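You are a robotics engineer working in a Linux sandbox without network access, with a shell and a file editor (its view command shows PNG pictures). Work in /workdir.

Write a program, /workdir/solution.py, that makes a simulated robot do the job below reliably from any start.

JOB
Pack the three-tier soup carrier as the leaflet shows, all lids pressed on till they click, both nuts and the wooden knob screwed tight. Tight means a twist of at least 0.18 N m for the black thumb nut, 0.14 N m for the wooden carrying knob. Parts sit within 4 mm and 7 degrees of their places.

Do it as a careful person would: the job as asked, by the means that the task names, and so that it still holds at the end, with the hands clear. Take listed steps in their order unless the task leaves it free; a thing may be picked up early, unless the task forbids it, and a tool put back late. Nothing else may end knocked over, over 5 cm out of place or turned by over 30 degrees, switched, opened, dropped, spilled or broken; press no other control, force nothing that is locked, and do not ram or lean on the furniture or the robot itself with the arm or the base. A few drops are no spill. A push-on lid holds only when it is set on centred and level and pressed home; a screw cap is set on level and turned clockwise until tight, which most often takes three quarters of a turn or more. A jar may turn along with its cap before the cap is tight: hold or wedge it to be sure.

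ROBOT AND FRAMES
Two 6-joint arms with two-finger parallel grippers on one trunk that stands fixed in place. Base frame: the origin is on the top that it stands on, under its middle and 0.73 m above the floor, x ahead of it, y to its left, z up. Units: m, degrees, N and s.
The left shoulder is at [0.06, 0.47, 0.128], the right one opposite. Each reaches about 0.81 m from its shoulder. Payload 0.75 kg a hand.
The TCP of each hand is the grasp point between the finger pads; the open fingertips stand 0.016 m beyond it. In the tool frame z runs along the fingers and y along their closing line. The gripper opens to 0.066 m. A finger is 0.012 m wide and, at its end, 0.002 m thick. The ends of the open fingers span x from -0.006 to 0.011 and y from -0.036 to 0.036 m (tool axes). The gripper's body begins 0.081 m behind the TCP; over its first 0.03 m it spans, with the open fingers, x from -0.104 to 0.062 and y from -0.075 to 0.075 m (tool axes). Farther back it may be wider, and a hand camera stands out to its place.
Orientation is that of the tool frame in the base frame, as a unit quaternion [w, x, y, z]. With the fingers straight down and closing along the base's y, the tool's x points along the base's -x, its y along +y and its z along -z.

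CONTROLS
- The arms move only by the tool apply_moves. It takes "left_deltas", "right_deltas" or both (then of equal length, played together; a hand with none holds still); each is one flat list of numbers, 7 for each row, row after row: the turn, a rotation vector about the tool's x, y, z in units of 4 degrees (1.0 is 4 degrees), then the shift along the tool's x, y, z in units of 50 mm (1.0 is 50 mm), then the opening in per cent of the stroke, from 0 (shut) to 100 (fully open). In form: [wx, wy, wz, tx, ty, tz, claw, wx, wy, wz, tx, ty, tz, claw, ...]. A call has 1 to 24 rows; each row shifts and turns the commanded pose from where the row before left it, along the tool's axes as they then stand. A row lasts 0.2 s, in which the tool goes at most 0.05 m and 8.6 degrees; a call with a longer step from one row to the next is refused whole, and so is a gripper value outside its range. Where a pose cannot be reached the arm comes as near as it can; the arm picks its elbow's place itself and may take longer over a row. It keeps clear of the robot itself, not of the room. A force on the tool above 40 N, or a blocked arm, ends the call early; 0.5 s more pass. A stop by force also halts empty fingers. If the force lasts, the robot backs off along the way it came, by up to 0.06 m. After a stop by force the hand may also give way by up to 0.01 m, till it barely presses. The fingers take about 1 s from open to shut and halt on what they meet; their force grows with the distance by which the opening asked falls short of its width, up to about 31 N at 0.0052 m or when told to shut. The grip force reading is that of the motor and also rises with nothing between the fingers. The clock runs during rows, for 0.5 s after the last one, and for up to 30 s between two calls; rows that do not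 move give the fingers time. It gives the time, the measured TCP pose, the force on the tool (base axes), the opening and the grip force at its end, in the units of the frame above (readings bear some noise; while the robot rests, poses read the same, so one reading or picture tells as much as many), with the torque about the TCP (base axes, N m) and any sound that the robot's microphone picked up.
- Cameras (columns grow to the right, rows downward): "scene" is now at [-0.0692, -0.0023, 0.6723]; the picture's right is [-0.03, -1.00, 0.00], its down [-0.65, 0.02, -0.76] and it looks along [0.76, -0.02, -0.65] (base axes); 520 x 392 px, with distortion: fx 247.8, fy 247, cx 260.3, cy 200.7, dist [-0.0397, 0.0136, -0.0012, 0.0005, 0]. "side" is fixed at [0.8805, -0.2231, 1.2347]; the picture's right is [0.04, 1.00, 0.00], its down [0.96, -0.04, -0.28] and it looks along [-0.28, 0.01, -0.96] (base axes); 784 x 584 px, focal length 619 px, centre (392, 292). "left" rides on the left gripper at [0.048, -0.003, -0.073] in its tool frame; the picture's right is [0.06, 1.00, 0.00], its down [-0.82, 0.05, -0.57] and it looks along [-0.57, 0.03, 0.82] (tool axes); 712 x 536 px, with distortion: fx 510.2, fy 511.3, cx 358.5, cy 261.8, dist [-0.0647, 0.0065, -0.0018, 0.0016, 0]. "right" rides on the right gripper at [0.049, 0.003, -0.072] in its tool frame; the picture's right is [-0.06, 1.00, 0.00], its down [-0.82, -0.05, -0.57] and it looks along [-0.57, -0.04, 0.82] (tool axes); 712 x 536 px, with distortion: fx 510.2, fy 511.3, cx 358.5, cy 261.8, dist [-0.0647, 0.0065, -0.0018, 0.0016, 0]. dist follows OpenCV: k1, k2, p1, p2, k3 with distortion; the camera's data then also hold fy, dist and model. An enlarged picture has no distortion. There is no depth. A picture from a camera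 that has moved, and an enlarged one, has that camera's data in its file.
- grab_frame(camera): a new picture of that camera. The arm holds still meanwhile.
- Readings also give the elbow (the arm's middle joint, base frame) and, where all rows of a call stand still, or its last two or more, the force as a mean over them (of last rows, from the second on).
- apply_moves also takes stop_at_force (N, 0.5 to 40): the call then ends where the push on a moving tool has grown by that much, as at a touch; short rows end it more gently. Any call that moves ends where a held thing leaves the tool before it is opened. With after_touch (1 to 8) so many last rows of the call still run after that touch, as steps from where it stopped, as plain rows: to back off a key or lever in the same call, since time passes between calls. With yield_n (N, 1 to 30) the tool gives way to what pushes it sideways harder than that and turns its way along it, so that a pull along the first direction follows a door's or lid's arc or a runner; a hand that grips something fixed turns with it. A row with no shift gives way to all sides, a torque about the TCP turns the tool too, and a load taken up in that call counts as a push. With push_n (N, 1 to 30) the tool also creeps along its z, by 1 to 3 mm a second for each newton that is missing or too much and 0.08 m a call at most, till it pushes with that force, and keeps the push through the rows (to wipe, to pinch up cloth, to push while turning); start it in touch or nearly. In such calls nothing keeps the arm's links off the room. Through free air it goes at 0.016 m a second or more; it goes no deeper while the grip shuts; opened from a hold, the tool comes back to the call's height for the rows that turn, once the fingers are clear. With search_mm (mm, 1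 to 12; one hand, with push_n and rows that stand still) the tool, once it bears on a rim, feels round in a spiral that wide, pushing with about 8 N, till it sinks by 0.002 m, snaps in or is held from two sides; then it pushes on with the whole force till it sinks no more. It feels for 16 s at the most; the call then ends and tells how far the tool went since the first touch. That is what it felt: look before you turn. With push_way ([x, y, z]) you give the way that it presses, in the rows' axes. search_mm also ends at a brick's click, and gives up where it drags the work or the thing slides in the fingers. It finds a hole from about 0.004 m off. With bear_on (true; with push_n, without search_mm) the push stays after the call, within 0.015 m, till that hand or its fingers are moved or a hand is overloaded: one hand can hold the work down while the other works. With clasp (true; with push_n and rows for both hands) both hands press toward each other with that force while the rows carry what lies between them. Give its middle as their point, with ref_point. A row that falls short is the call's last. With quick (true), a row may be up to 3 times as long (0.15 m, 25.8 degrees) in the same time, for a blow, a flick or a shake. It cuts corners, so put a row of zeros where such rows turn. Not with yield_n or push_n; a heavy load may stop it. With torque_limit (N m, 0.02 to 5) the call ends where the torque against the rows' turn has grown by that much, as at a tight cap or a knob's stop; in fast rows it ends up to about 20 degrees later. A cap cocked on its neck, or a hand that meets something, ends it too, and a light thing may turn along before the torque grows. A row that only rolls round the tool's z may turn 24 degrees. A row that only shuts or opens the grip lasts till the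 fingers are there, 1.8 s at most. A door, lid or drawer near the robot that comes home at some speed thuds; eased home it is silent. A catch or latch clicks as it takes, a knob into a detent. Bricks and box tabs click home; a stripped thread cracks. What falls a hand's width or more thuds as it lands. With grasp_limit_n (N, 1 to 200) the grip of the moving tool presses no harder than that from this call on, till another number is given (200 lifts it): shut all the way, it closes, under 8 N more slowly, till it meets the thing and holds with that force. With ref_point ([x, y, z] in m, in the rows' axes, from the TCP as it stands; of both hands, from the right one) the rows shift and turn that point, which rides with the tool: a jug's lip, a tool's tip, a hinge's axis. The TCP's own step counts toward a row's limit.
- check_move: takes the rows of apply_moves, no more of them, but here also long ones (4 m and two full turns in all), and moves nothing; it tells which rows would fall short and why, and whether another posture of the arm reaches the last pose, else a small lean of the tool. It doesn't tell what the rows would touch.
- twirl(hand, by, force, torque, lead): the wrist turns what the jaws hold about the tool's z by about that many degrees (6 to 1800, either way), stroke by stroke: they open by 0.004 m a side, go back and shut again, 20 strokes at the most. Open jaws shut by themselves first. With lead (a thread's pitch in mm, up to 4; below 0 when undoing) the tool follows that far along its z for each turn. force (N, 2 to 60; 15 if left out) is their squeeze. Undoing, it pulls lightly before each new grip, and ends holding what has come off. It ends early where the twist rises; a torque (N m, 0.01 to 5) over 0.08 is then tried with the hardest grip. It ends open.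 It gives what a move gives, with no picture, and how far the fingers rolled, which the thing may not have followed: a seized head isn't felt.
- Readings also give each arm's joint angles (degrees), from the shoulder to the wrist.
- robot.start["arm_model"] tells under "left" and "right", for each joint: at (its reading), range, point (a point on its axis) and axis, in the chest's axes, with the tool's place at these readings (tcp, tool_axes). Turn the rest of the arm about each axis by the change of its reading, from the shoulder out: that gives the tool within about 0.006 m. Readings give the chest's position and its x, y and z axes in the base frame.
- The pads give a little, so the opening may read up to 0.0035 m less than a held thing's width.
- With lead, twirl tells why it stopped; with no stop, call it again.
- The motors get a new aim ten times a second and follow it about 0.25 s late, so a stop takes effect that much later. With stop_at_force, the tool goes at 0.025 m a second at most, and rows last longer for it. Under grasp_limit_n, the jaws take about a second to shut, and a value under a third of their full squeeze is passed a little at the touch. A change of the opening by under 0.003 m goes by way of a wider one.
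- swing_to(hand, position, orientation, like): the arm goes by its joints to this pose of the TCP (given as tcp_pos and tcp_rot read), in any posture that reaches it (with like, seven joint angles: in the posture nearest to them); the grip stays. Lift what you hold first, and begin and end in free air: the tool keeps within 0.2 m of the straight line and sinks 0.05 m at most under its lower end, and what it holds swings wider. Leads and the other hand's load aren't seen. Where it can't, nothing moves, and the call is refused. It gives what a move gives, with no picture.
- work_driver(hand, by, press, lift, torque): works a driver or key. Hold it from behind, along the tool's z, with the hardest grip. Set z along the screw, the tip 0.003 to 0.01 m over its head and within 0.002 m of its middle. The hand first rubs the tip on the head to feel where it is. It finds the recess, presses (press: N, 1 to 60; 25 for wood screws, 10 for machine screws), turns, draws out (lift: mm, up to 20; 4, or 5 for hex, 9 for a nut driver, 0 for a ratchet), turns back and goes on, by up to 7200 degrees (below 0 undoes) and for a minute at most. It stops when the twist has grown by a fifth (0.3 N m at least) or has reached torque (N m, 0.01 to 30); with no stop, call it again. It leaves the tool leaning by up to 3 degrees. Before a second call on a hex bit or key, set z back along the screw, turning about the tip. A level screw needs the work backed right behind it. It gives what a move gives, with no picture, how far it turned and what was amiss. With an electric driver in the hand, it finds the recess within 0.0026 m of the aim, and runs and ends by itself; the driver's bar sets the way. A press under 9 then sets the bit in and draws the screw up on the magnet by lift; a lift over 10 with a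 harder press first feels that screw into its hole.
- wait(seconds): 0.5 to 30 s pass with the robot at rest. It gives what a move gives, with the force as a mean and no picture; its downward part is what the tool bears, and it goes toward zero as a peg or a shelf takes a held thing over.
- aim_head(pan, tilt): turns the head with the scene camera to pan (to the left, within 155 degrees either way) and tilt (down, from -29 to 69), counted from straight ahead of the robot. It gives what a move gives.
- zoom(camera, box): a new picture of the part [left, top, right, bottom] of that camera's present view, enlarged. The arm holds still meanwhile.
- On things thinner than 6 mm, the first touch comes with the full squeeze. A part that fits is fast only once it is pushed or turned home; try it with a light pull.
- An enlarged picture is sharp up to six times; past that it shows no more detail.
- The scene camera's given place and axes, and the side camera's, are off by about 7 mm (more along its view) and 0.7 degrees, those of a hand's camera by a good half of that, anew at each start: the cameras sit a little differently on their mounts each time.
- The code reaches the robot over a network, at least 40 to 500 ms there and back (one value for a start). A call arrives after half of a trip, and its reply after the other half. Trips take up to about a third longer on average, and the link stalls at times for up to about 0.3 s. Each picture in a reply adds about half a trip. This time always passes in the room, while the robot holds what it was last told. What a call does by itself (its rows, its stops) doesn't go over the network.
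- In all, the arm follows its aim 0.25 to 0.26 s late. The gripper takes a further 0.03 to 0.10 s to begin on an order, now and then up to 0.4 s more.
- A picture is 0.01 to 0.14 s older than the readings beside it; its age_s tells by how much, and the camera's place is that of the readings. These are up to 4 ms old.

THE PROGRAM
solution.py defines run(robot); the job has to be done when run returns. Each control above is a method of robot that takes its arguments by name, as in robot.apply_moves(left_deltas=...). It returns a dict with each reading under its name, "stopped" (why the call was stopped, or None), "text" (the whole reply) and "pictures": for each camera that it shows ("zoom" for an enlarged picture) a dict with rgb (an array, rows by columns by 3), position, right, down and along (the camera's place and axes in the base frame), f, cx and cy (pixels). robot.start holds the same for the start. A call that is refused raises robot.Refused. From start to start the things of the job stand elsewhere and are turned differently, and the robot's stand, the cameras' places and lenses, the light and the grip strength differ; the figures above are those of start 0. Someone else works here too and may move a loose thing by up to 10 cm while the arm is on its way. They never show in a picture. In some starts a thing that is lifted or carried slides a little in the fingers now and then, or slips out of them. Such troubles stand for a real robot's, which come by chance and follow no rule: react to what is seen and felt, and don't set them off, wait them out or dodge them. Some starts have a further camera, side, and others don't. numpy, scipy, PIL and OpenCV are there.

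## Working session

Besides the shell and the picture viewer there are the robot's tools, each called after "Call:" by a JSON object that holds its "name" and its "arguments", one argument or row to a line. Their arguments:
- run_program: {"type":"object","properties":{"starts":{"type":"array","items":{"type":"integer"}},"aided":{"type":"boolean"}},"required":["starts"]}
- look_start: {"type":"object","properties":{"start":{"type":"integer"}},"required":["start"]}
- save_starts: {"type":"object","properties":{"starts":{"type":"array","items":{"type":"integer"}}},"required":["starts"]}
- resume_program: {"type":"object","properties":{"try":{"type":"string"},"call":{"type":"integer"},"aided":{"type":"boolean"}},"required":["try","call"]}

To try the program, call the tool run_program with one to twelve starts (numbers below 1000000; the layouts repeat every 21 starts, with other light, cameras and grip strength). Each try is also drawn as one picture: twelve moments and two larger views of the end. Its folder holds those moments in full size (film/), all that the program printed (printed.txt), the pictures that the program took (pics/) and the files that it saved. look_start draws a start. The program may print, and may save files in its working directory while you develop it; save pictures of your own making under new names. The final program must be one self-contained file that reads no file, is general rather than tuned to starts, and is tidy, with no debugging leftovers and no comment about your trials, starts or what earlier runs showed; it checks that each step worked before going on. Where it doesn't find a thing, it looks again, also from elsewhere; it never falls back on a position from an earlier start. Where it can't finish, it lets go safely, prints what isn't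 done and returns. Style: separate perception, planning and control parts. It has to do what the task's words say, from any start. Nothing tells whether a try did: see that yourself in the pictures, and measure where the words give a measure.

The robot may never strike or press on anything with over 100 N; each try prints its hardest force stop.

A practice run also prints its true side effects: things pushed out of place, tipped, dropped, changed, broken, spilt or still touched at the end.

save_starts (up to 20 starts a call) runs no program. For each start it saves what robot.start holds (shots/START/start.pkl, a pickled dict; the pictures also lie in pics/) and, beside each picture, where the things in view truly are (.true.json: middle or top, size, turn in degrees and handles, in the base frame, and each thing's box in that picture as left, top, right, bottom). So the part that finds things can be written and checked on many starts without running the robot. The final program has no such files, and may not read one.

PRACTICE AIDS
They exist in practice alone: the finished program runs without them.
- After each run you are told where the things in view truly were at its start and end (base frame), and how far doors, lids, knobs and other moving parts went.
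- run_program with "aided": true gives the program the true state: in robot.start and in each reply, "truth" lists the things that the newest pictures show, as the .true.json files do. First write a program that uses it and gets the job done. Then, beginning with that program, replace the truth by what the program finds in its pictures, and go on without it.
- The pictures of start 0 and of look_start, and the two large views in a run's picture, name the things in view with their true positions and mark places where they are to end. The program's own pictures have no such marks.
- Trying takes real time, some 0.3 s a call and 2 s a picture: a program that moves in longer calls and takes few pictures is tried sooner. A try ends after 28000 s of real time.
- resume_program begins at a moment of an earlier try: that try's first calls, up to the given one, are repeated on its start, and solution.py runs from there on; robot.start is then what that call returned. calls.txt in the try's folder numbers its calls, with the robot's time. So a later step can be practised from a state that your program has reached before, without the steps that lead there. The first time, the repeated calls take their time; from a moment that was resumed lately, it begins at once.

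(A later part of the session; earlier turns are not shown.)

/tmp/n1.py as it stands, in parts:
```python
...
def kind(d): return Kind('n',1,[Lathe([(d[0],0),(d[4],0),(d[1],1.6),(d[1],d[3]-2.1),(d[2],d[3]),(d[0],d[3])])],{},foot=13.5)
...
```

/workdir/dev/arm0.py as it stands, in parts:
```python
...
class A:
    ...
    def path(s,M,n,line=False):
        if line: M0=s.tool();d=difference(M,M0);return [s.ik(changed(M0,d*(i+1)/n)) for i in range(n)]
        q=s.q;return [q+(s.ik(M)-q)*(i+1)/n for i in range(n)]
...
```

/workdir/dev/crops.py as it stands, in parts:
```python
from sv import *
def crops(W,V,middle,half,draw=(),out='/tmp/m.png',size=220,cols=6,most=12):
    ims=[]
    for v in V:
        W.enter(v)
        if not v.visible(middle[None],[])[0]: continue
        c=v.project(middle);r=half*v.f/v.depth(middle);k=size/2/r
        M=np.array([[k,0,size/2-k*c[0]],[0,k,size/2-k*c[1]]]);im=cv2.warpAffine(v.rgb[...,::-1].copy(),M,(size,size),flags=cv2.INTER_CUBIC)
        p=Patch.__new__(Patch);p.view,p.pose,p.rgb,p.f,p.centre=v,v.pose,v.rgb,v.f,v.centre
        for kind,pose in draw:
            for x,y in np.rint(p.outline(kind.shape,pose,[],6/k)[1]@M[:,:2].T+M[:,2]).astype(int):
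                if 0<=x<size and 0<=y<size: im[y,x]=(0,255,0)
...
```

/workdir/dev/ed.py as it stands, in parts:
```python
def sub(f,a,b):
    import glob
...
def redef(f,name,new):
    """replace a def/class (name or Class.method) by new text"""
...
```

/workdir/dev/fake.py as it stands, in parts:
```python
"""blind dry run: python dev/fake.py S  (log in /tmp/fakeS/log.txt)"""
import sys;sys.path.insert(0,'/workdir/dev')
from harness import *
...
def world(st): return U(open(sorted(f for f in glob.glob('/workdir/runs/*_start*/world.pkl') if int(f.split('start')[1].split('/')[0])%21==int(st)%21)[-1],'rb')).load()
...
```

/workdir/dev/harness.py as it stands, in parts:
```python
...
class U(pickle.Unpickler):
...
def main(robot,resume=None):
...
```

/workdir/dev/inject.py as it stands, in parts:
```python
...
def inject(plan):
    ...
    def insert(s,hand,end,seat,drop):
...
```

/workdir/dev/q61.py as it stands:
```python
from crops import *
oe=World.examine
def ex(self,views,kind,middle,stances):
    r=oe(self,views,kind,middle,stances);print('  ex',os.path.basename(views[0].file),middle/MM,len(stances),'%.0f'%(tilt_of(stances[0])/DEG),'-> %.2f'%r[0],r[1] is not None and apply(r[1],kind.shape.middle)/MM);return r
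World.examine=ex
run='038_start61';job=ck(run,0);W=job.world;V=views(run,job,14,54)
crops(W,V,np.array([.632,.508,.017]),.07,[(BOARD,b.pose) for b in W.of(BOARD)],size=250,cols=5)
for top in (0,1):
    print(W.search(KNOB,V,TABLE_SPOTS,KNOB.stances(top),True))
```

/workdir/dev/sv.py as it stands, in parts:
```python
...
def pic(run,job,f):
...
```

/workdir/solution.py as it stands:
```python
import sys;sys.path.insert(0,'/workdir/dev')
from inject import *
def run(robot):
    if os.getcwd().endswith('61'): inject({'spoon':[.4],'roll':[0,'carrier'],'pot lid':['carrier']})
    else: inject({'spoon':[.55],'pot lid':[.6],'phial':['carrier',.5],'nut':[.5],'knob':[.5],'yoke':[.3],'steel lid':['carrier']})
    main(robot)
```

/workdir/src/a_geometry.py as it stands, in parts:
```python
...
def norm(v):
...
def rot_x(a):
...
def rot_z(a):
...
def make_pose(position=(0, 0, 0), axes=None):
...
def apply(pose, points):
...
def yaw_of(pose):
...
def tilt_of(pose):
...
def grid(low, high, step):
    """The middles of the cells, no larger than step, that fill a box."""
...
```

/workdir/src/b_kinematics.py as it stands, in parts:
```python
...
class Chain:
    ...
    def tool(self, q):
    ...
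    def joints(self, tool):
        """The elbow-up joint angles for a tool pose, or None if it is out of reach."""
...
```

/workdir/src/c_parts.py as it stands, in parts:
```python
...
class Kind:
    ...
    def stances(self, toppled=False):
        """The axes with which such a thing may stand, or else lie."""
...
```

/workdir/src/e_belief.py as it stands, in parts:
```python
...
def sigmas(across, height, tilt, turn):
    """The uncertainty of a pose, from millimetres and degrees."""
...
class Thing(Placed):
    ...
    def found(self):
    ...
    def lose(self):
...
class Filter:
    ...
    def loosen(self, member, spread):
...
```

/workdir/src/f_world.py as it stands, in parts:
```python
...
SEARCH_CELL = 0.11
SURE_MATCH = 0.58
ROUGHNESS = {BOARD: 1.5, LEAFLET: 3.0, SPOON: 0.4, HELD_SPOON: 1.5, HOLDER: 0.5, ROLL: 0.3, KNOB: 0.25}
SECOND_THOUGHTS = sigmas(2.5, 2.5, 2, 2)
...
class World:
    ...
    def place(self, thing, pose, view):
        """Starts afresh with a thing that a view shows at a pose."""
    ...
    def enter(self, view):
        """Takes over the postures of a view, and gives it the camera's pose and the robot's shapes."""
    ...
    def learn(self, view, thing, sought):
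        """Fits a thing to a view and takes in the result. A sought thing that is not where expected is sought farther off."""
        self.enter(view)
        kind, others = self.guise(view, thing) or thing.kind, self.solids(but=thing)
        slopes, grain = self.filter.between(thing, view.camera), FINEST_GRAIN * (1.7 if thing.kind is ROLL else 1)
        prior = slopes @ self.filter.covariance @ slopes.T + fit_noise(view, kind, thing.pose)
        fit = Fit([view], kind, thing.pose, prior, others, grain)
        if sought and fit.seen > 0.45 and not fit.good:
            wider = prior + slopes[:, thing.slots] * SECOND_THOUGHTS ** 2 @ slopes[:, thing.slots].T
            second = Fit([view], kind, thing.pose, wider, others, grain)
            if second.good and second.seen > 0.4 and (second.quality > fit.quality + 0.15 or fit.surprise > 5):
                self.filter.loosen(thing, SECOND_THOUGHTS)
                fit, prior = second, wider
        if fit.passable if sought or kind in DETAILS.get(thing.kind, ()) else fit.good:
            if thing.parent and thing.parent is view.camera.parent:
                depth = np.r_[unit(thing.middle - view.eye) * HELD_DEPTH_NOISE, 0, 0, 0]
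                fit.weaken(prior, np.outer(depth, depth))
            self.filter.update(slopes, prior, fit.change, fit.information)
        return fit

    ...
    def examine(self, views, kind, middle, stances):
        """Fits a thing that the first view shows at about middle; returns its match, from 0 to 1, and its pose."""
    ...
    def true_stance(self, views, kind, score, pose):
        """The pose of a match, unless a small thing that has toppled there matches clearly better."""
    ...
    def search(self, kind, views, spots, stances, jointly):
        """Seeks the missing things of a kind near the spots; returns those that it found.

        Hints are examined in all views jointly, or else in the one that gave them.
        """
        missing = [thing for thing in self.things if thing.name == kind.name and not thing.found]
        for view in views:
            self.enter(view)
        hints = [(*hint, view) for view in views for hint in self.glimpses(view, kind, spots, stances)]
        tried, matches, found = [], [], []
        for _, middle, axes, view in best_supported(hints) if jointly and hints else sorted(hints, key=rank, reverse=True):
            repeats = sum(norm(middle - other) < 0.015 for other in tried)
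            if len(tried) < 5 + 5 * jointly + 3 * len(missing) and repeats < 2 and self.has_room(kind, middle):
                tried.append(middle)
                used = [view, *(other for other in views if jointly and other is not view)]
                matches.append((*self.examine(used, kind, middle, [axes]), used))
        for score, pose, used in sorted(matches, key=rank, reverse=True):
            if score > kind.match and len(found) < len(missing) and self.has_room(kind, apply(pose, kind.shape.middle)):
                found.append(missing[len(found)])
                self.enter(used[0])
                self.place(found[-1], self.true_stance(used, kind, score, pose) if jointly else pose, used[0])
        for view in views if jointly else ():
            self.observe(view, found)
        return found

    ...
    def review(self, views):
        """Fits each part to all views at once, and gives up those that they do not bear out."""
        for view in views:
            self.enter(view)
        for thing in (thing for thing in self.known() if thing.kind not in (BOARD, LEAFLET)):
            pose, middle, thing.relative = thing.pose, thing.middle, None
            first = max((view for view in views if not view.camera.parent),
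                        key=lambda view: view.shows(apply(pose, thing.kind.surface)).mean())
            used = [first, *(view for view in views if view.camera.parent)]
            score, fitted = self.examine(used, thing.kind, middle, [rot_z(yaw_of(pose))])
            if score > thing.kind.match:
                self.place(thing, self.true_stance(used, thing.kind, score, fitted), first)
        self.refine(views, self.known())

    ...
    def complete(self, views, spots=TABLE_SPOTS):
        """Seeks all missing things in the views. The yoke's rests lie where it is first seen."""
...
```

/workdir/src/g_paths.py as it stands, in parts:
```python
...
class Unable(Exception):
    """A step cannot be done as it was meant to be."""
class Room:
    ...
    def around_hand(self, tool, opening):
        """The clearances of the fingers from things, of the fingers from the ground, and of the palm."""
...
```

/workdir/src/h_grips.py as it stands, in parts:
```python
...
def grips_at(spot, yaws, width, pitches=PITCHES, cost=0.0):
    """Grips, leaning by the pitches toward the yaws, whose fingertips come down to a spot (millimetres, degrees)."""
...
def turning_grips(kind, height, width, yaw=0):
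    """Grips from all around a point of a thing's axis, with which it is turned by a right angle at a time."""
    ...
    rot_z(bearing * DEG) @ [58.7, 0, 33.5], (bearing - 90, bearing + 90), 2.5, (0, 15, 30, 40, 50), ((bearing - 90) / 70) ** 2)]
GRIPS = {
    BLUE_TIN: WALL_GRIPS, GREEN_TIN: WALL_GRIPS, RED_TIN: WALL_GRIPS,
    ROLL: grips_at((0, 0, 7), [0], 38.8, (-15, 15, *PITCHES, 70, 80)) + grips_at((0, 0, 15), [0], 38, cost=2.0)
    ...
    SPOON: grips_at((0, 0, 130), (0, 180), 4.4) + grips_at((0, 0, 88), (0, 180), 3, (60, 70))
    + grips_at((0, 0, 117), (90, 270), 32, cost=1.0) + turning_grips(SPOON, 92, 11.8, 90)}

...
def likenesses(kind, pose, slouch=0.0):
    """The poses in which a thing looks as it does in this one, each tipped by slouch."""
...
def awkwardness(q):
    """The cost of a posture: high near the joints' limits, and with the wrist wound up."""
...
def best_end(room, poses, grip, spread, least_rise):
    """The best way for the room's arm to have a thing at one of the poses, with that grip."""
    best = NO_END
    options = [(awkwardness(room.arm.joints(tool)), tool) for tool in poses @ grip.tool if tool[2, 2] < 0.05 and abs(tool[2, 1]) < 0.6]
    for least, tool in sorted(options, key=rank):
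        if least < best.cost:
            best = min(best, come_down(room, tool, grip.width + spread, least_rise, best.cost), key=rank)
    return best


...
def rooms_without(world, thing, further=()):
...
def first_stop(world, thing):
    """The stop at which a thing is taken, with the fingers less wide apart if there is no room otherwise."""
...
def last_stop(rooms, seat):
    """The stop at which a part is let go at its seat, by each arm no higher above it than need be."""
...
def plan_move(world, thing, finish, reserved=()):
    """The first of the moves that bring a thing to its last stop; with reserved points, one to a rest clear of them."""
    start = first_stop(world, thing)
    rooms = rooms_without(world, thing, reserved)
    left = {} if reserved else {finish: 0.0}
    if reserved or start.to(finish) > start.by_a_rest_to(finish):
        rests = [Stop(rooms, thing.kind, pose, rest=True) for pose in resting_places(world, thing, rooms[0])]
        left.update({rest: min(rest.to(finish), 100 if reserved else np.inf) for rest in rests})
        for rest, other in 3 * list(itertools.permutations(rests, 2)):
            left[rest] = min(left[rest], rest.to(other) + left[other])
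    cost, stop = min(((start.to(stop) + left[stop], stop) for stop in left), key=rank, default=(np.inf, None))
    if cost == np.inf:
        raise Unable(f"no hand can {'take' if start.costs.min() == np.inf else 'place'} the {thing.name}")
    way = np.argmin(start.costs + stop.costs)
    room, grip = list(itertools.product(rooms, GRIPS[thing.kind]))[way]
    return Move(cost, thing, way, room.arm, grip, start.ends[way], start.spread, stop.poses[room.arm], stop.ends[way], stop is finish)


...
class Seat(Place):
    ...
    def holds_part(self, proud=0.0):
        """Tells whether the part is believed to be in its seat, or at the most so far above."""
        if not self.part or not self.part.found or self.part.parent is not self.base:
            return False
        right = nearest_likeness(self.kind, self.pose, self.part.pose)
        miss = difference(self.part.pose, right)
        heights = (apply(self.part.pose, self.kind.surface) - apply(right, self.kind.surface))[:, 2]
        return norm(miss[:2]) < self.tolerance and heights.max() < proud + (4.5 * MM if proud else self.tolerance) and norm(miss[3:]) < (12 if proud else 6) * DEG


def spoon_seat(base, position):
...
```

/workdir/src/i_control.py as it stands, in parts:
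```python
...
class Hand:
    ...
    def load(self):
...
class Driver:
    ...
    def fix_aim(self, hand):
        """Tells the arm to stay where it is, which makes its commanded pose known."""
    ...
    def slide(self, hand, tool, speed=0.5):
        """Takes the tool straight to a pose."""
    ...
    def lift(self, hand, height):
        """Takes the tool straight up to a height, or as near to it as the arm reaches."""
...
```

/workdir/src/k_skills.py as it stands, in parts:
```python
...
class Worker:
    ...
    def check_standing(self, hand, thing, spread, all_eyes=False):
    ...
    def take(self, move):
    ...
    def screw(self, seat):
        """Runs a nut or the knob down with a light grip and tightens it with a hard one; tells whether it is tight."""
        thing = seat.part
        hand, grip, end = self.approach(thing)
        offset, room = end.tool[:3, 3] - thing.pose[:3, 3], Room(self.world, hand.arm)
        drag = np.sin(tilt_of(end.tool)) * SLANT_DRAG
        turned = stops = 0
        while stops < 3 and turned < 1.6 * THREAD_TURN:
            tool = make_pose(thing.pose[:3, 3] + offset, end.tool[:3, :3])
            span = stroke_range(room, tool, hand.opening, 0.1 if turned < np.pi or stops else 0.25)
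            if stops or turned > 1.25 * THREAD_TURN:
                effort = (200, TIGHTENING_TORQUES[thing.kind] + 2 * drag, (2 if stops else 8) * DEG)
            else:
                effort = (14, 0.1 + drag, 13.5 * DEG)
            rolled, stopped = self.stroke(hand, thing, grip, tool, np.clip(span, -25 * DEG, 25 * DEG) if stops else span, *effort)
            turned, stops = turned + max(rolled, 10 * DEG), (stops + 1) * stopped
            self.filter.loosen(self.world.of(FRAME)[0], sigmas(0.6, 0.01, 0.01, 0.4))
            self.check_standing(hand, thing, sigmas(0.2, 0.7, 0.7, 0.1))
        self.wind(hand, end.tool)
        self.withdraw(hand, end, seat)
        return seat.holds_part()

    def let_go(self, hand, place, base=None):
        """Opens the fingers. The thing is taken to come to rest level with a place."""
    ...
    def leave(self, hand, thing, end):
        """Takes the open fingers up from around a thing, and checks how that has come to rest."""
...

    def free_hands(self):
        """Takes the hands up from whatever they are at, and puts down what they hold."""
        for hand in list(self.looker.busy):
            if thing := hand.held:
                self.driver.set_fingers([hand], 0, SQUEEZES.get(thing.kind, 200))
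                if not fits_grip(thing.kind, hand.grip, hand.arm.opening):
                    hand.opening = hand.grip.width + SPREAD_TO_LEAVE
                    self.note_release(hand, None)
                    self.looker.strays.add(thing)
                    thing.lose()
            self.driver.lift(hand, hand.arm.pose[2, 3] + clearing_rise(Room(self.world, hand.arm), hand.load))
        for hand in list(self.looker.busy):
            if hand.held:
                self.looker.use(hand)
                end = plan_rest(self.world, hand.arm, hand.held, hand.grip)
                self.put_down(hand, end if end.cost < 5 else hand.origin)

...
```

View /tmp/m.png

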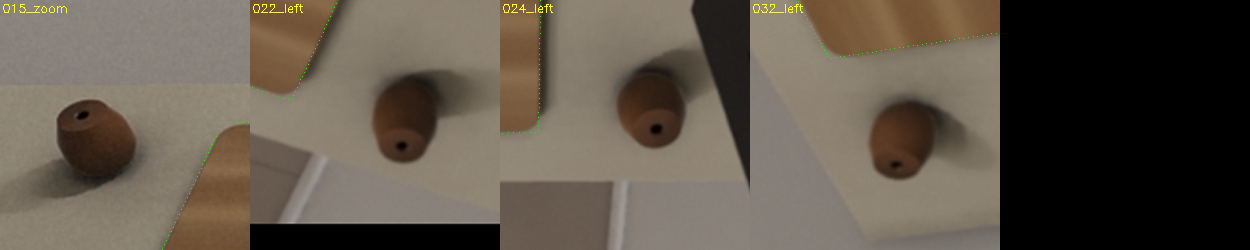

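```bash
cd /workdir; cat > /tmp/e3.py <<'E'
import sys;sys.path.insert(0,'/workdir/dev')
from ed import *
redef('f','World.true_stance','''
    def examine_fully(self, views, kind, middle, axes):
        """Examines a thing with these axes, and a small one that matches only in part also as if it had toppled."""
        score, pose = self.examine(views, kind, middle, [axes])
        if kind not in SMALL_KINDS or len(views) == 1 or not 0.22 < score < 0.58:
            return score, pose
        toppled_score, toppled = self.examine(views, kind, apply(pose, kind.shape.middle), kind.stances(True))
        return max((score, pose), (0.91 * toppled_score, toppled), key=rank)
''')
sub('f','SURE_MATCH = 0.58\n','')
sub('f','''                used = [view, *(other for other in views if jointly and other is not view)]
                matches.append((*self.examine(used, kind, middle, [axes]), used))
        for score, pose, used in sorted(matches, key=rank, reverse=True):''','''                others = [other for other in views if jointly and other is not view]
                matches.append((*self.examine_fully([view, *others], kind, middle, axes), view))
        for score, pose, view in sorted(matches, key=rank, reverse=True):''')
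sub('f','''                self.enter(used[0])
                self.place(found[-1], self.true_stance(used, kind, score, pose) if jointly else pose, used[0])''','''                self.enter(view)
                self.place(found[-1], pose, view)''')
sub('f','''            used = [first, *(view for view in views if view.camera.parent)]
            score, fitted = self.examine(used, thing.kind, middle, [rot_z(yaw_of(pose))])
            if score > thing.kind.match:
                self.place(thing, self.true_stance(used, thing.kind, score, fitted), first)''','''            others = [view for view in views if view.camera.parent]
            score, fitted = self.examine_fully([first, *others], thing.kind, middle, rot_z(yaw_of(pose)))
            if score > thing.kind.match:
                self.place(thing, fitted, first)''')
sub('h','''    start = first_stop(world, thing)
    rooms = rooms_without(world, thing, reserved)''','''    start = first_stop(world, thing)
    if start.costs.min() == np.inf:
        raise Unable(f"no hand can take the {thing.name}")
    rooms = rooms_without(world, thing, reserved)''')
sub('h','''f"no hand can {'take' if start.costs.min() == np.inf else 'place'} the {thing.name}"''','f"no hand can place the {thing.name}"')
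E
python /tmp/e3.py; ./py dev/q61.py | head -4; cat > dev/q43.py <<'E'
from crops import *
run='038_start43';job=ck(run,1110);W=job.world;sp=W.of(SPOON)[0];sp.relative=None
fs=sorted(glob.glob(f'runs/{run}/pics/*.png'),key=lambda f:int(os.path.basename(f).split('_')[0]))[-2:];V=[pic(run,job,f) for f in fs]
W.complete(V,np.array([.5,.047])+grid([-1.5]*2,[1.5]*2,1)*SEARCH_CELL);print(sp.pose[:3,3]/MM,sp.pose[:3,:3]*10)
crops(W,V,sp.middle,.12,[(SPOON,sp.pose)],size=400,cols=2)
P(open('/tmp/j43.pkl','wb')).dump(job)
for room in rooms_without(W,sp):
  for g in GRIPS[SPOON][-12:]:
    for p in likenesses(SPOON,sp.pose):
        t=p@g.tool
        if t[2,2]<.05: print(g.tool[:3,3]/MM,'%.0f'%(np.arctan2(-t[2,0],-t[2,2])/DEG),'%.1f'%awkwardness(room.arm.joints(t)),np.array(room.around_hand(t,.024))/MM)
E
./py dev/q43.py
```

```text
  ex 032_left.png [619.6 516.8  21.4] 1 0 -> 0.38 [620.9 520.1  18.4]
  ex 032_left.png [620.9 520.1  18.4] 23 90 -> 0.52 [621.1 521.4  17.8]
  ex 022_left.png [614.6 518.9  21.4] 1 0 -> 0.38 [620.8 520.0  18.5]
  ex 022_left.png [620.8 520.0  18.5] 23 90 -> 0.52 [621.1 521.4  17.8]
[497.9  44.7   0.7] [[ 1.4  0.3 -9.9]
 [-9.9  0.1 -1.3]
 [ 0.1 10.0  0.3]]
[ 0.0  7.7 83.8] -72 inf [ 10.3  -1.3 -58.0]
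[ 0.0 13.1 84.9] -47 inf [11.9  4.6  2.5]
[ 0.0 14.7 85.8] -37 inf [19.9  4.6 15.0]
[ 0.0 19.0 92.9] 18 0.2 [  5.8   4.7 -11.8]
[ 0.0 19.3 95.0] 33 0.3 [  3.9   4.6 -16.1]
[ 0.0 18.8 96.2] 43 0.4 [  3.6   4.5 -14.1]
[ -0.0 -11.2  99.7] -53 0.5 [  3.5   4.4 -12.5]
[ -0.0 -13.1  99.1] -43 0.4 [  3.5   4.5 -15.7]
[ -0.0 -19.0  91.1] 22 inf [20.0  4.4  3.4]
[ -0.0 -18.8  87.8] 47 inf [13.6  4.5 20.0]
[ -0.0 -17.7  86.6] 57 inf [10.4  4.6 14.7]
[-0.0 -2.0 84.0] -92 inf [  10.3  -29.8 -113.4]
[-0.0 -2.0 84.0] 92 inf [ 10.3 -25.8 -59.3]
[ 0.0  7.7 83.8] -72 inf [ 10.3  -1.3 -58.0]
[ 0.0 13.1 84.9] -47 inf [11.9  4.6  2.5]
[ 0.0 14.7 85.8] -37 inf [19.9  4.6 15.0]
[ 0.0 19.0 92.9] 18 0.5 [  5.8   4.7 -11.8]
[ 0.0 19.3 95.0] 33 0.4 [  3.9   4.6 -16.1]
[ 0.0 18.8 96.2] 43 0.5 [  3.6   4.5 -14.1]
[ -0.0 -11.2  99.7] -53 0.6 [  3.5   4.4 -12.5]
[ -0.0 -13.1  99.1] -43 0.5 [  3.5   4.5 -15.7]
[ -0.0 -19.0  91.1] 22 inf [20.0  4.4  3.4]
[ -0.0 -18.8  87.8] 47 inf [13.6  4.5 20.0]
[ -0.0 -17.7  86.6] 57 inf [10.4  4.6 14.7]
[-0.0 -2.0 84.0] -92 inf [  10.3  -29.8 -113.4]
[-0.0 -2.0 84.0] 92 inf [ 10.3 -25.8 -59.3]
```

View /tmp/m.png

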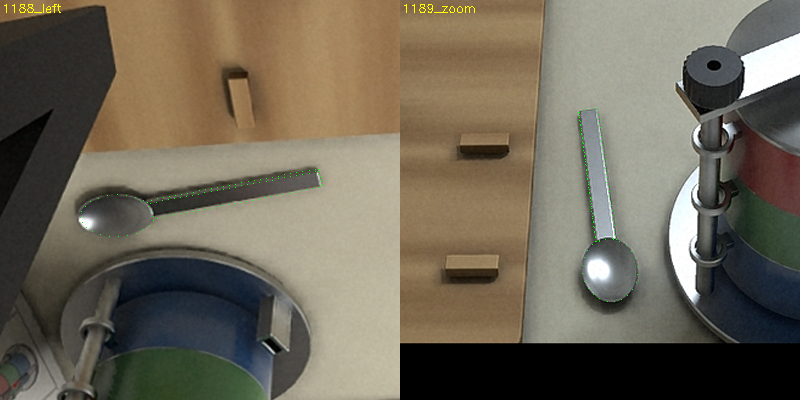

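```bash
cd /workdir; cat > /tmp/e4.py <<'E'
import sys;sys.path.insert(0,'/workdir/dev')
from ed import *
sub('h','''GRIPS = {
    BLUE_TIN''','''BOWL_GRIPS = [grip._replace(tool=make_pose(axes=rot_x(-np.pi / 2)) @ grip.tool)
              for yaw, width in ((30, 35), (-30, 35), (58, 41), (-58, 41))
              for grip in grips_at((0, -125, 1.3), (yaw, yaw + 180), width, (20, 35, 48), 8.0)]
GRIPS = {
    BLUE_TIN''')
sub('h','turning_grips(SPOON, 92, 11.8, 90)}','turning_grips(SPOON, 92, 11.8, 90) + BOWL_GRIPS}')
E
python /tmp/e4.py; cat > dev/q43b.py <<'E'
from rv import *
import cProfile,pstats
job=U(open('/tmp/j43.pkl','rb')).load();W=job.world;sp=W.of(SPOON)[0]
seat=spoon_seat(job.frame,(0,SOCKET_Y,8))
pr=cProfile.Profile();pr.enable()
for i in range(4):
    t=time.time();m=plan_move(W,sp,last_stop(rooms_without(W,sp),seat))
    print('%.1f'%m.cost,m.way,m.grip.width,m.take.cost,m.leave.cost,m.goal[:3,3]/MM,tilt_of(m.goal)/DEG,'%.0fs'%(time.time()-t));sp.relative=m.goal
    if m.last: break
pr.disable();pstats.Stats(pr).sort_stats('cumtime').print_stats(14)
E
./py dev/q43b.py | cut -c1-150
```

```text
20.4 77 0.041 2.3613163053827635 3.8644258666257643 [495.5 181.3   9.1] 0.15671277159805805 1s
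4.0 6 0.0044 0.27140796148366503 1.5070279139161071 [459.4 -56.4  11.9] 0.04000791346868585 0s
         1126709 function calls (1125227 primitive calls) in 1.599 seconds

   Ordered by: cumulative time
   List reduced from 203 to 14 due to restriction <14>

   ncalls  tottime  percall  cumtime  percall filename:lineno(function)
       35    0.004    0.000    1.549    0.044 /workdir/src/h_grips.py:157(__init__)
     5808    0.025    0.000    1.535    0.000 /workdir/src/h_grips.py:144(best_end)
        2    0.001    0.001    1.412    0.706 /workdir/src/h_grips.py:239(plan_move)
     1497    0.017    0.000    1.200    0.001 /workdir/src/h_grips.py:124(come_down)
     7622    0.035    0.000    0.658    0.000 /workdir/src/e_belief.py:123(joints)
     2936    0.135    0.000    0.465    0.000 /workdir/src/g_paths.py:48(around_hand)
     2936    0.076    0.000    0.308    0.000 /workdir/src/g_paths.py:59(around_links)
     4622    0.006    0.000    0.264    0.000 /workdir/src/e_belief.py:117(offsets)
     7558    0.100    0.000    0.260    0.000 /workdir/src/b_kinematics.py:58(links)
     4622    0.005    0.000    0.258    0.000 /workdir/src/e_belief.py:114(strain)
     4622    0.082    0.000    0.253    0.000 /workdir/src/b_kinematics.py:85(weight_torques)
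     7622    0.091    0.000    0.211    0.000 /workdir/src/b_kinematics.py:98(joints)
        2    0.000    0.000    0.193    0.096 /workdir/src/h_grips.py:186(first_stop)
     5872    0.080    0.000    0.192    0.000 /workdir/src/a_geometry.py:314(distance)
```

```bash
cd /workdir; cat > /tmp/e5.py <<'E'
import sys;sys.path.insert(0,'/workdir/dev')
from ed import *
sub('h','abs(tool[2, 1]) < 0.6]','abs(tool[2, 1]) < 0.4]')
sub('h','''        return norm(miss[:2]) < self.tolerance and heights.max() < proud + (4.5 * MM if proud else self.tolerance) and norm(miss[3:]) < (12 if proud else 6) * DEG
''','''        centred = norm(miss[:2]) < (0.8 * self.kind.foot if self.kind in (NUT, KNOB) else self.tolerance)
        down = heights.max() < (proud + 4.5 * MM if proud else self.tolerance)
        return centred and down and norm(miss[3:]) < (12 if proud else 6) * DEG
''')
sub('h','''        """Tells whether the part is believed to be in its seat, or at the most so far above."""''','''        """Tells whether the part is believed to be in its seat, or at the most so far above. A stud centres what is on it."""''')
sub('k','''            self.filter.loosen(self.world.of(FRAME)[0], sigmas(0.6, 0.01, 0.01, 0.4))
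            self.check_standing(hand, thing, sigmas(0.2, 0.7, 0.7, 0.1))''','''            self.filter.loosen(self.world.of(FRAME)[0], sigmas(2, 0.01, 0.01, 2.5) if stopped else sigmas(0.6, 0.01, 0.01, 0.4))
            self.check_standing(hand, thing, sigmas(0.2, 0.7, 0.7, 0.1), stopped)''')
sub('k','''                    thing.lose()
            self.driver.lift(hand, hand.arm.pose[2, 3] + clearing_rise''','''                    thing.lose()
                elif norm((hand.arm.pose - hand.origin.tool)[:3, 3]) < 0.022:
                    self.put_back(hand)
            self.driver.lift(hand, hand.arm.pose[2, 3] + clearing_rise''')
sub('k','''    def free_hands(self):''','''    def put_back(self, hand):
        """Lets go of a thing that has hardly left its place."""
        self.looker.strays.add(hand.held)
        self.driver.fix_aim(hand)
        self.driver.slide(hand, hand.origin.tool, 0.3)
        self.let_go(hand, hand.origin.tool @ hand.held.relative)

    def free_hands(self):''')
E
python /tmp/e5.py; cat build.py; python build.py /tmp/sol.py; python -m pyflakes /tmp/sol.py 2>&1 | head; awk 'length>130' /tmp/sol.py | wc -l
```

```text
"""python build.py [out]: joins src/*.py into one file."""
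import glob,re,sys
parts=[re.sub(r'\Afrom [a-z]_\w+ import \*\n+','',open(f).read()).strip('\n') for f in sorted(glob.glob('/workdir/src/?_*.py'))]
open(sys.argv[1] if len(sys.argv)>1 else '/workdir/solution.py','w').write('\n\n\n'.join(parts)+'\n')
python3.13: No module named pyflakes
12
```

```bash
cd /workdir; cat > solution.py <<'E'
import sys;sys.path.insert(0,'/workdir/dev')
from inject import *
def run(robot):
    if os.getcwd().endswith('t64'): inject({'spoon':[.55],'knob':[.5]})
    if os.getcwd().endswith('t65'): inject({'spoon':[.5],'knob':[.6],'nut':['carrier'],'pot':['carrier']})
    main(robot)
E
./fk 19 5
```

```text
eat.part = seat.part if seat.part and seat.part.found else self.choose_part(seat.kind)
                                                                        ~~~~~~~~~~~~~~~~^^^^^^^^^^^
  File "/workdir/src/l_job.py", line 58, in choose_part
    return next((thing for thing in things[:-1] if first_stop(self.world, thing).costs.min() < 5), things[-1])
                                                                                                   ~~~~~~^^^^
IndexError: list index out of range

5 calls 879 cpu 58 moves 23 strokes 50 ['b', 'b', 'b'] {}
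```

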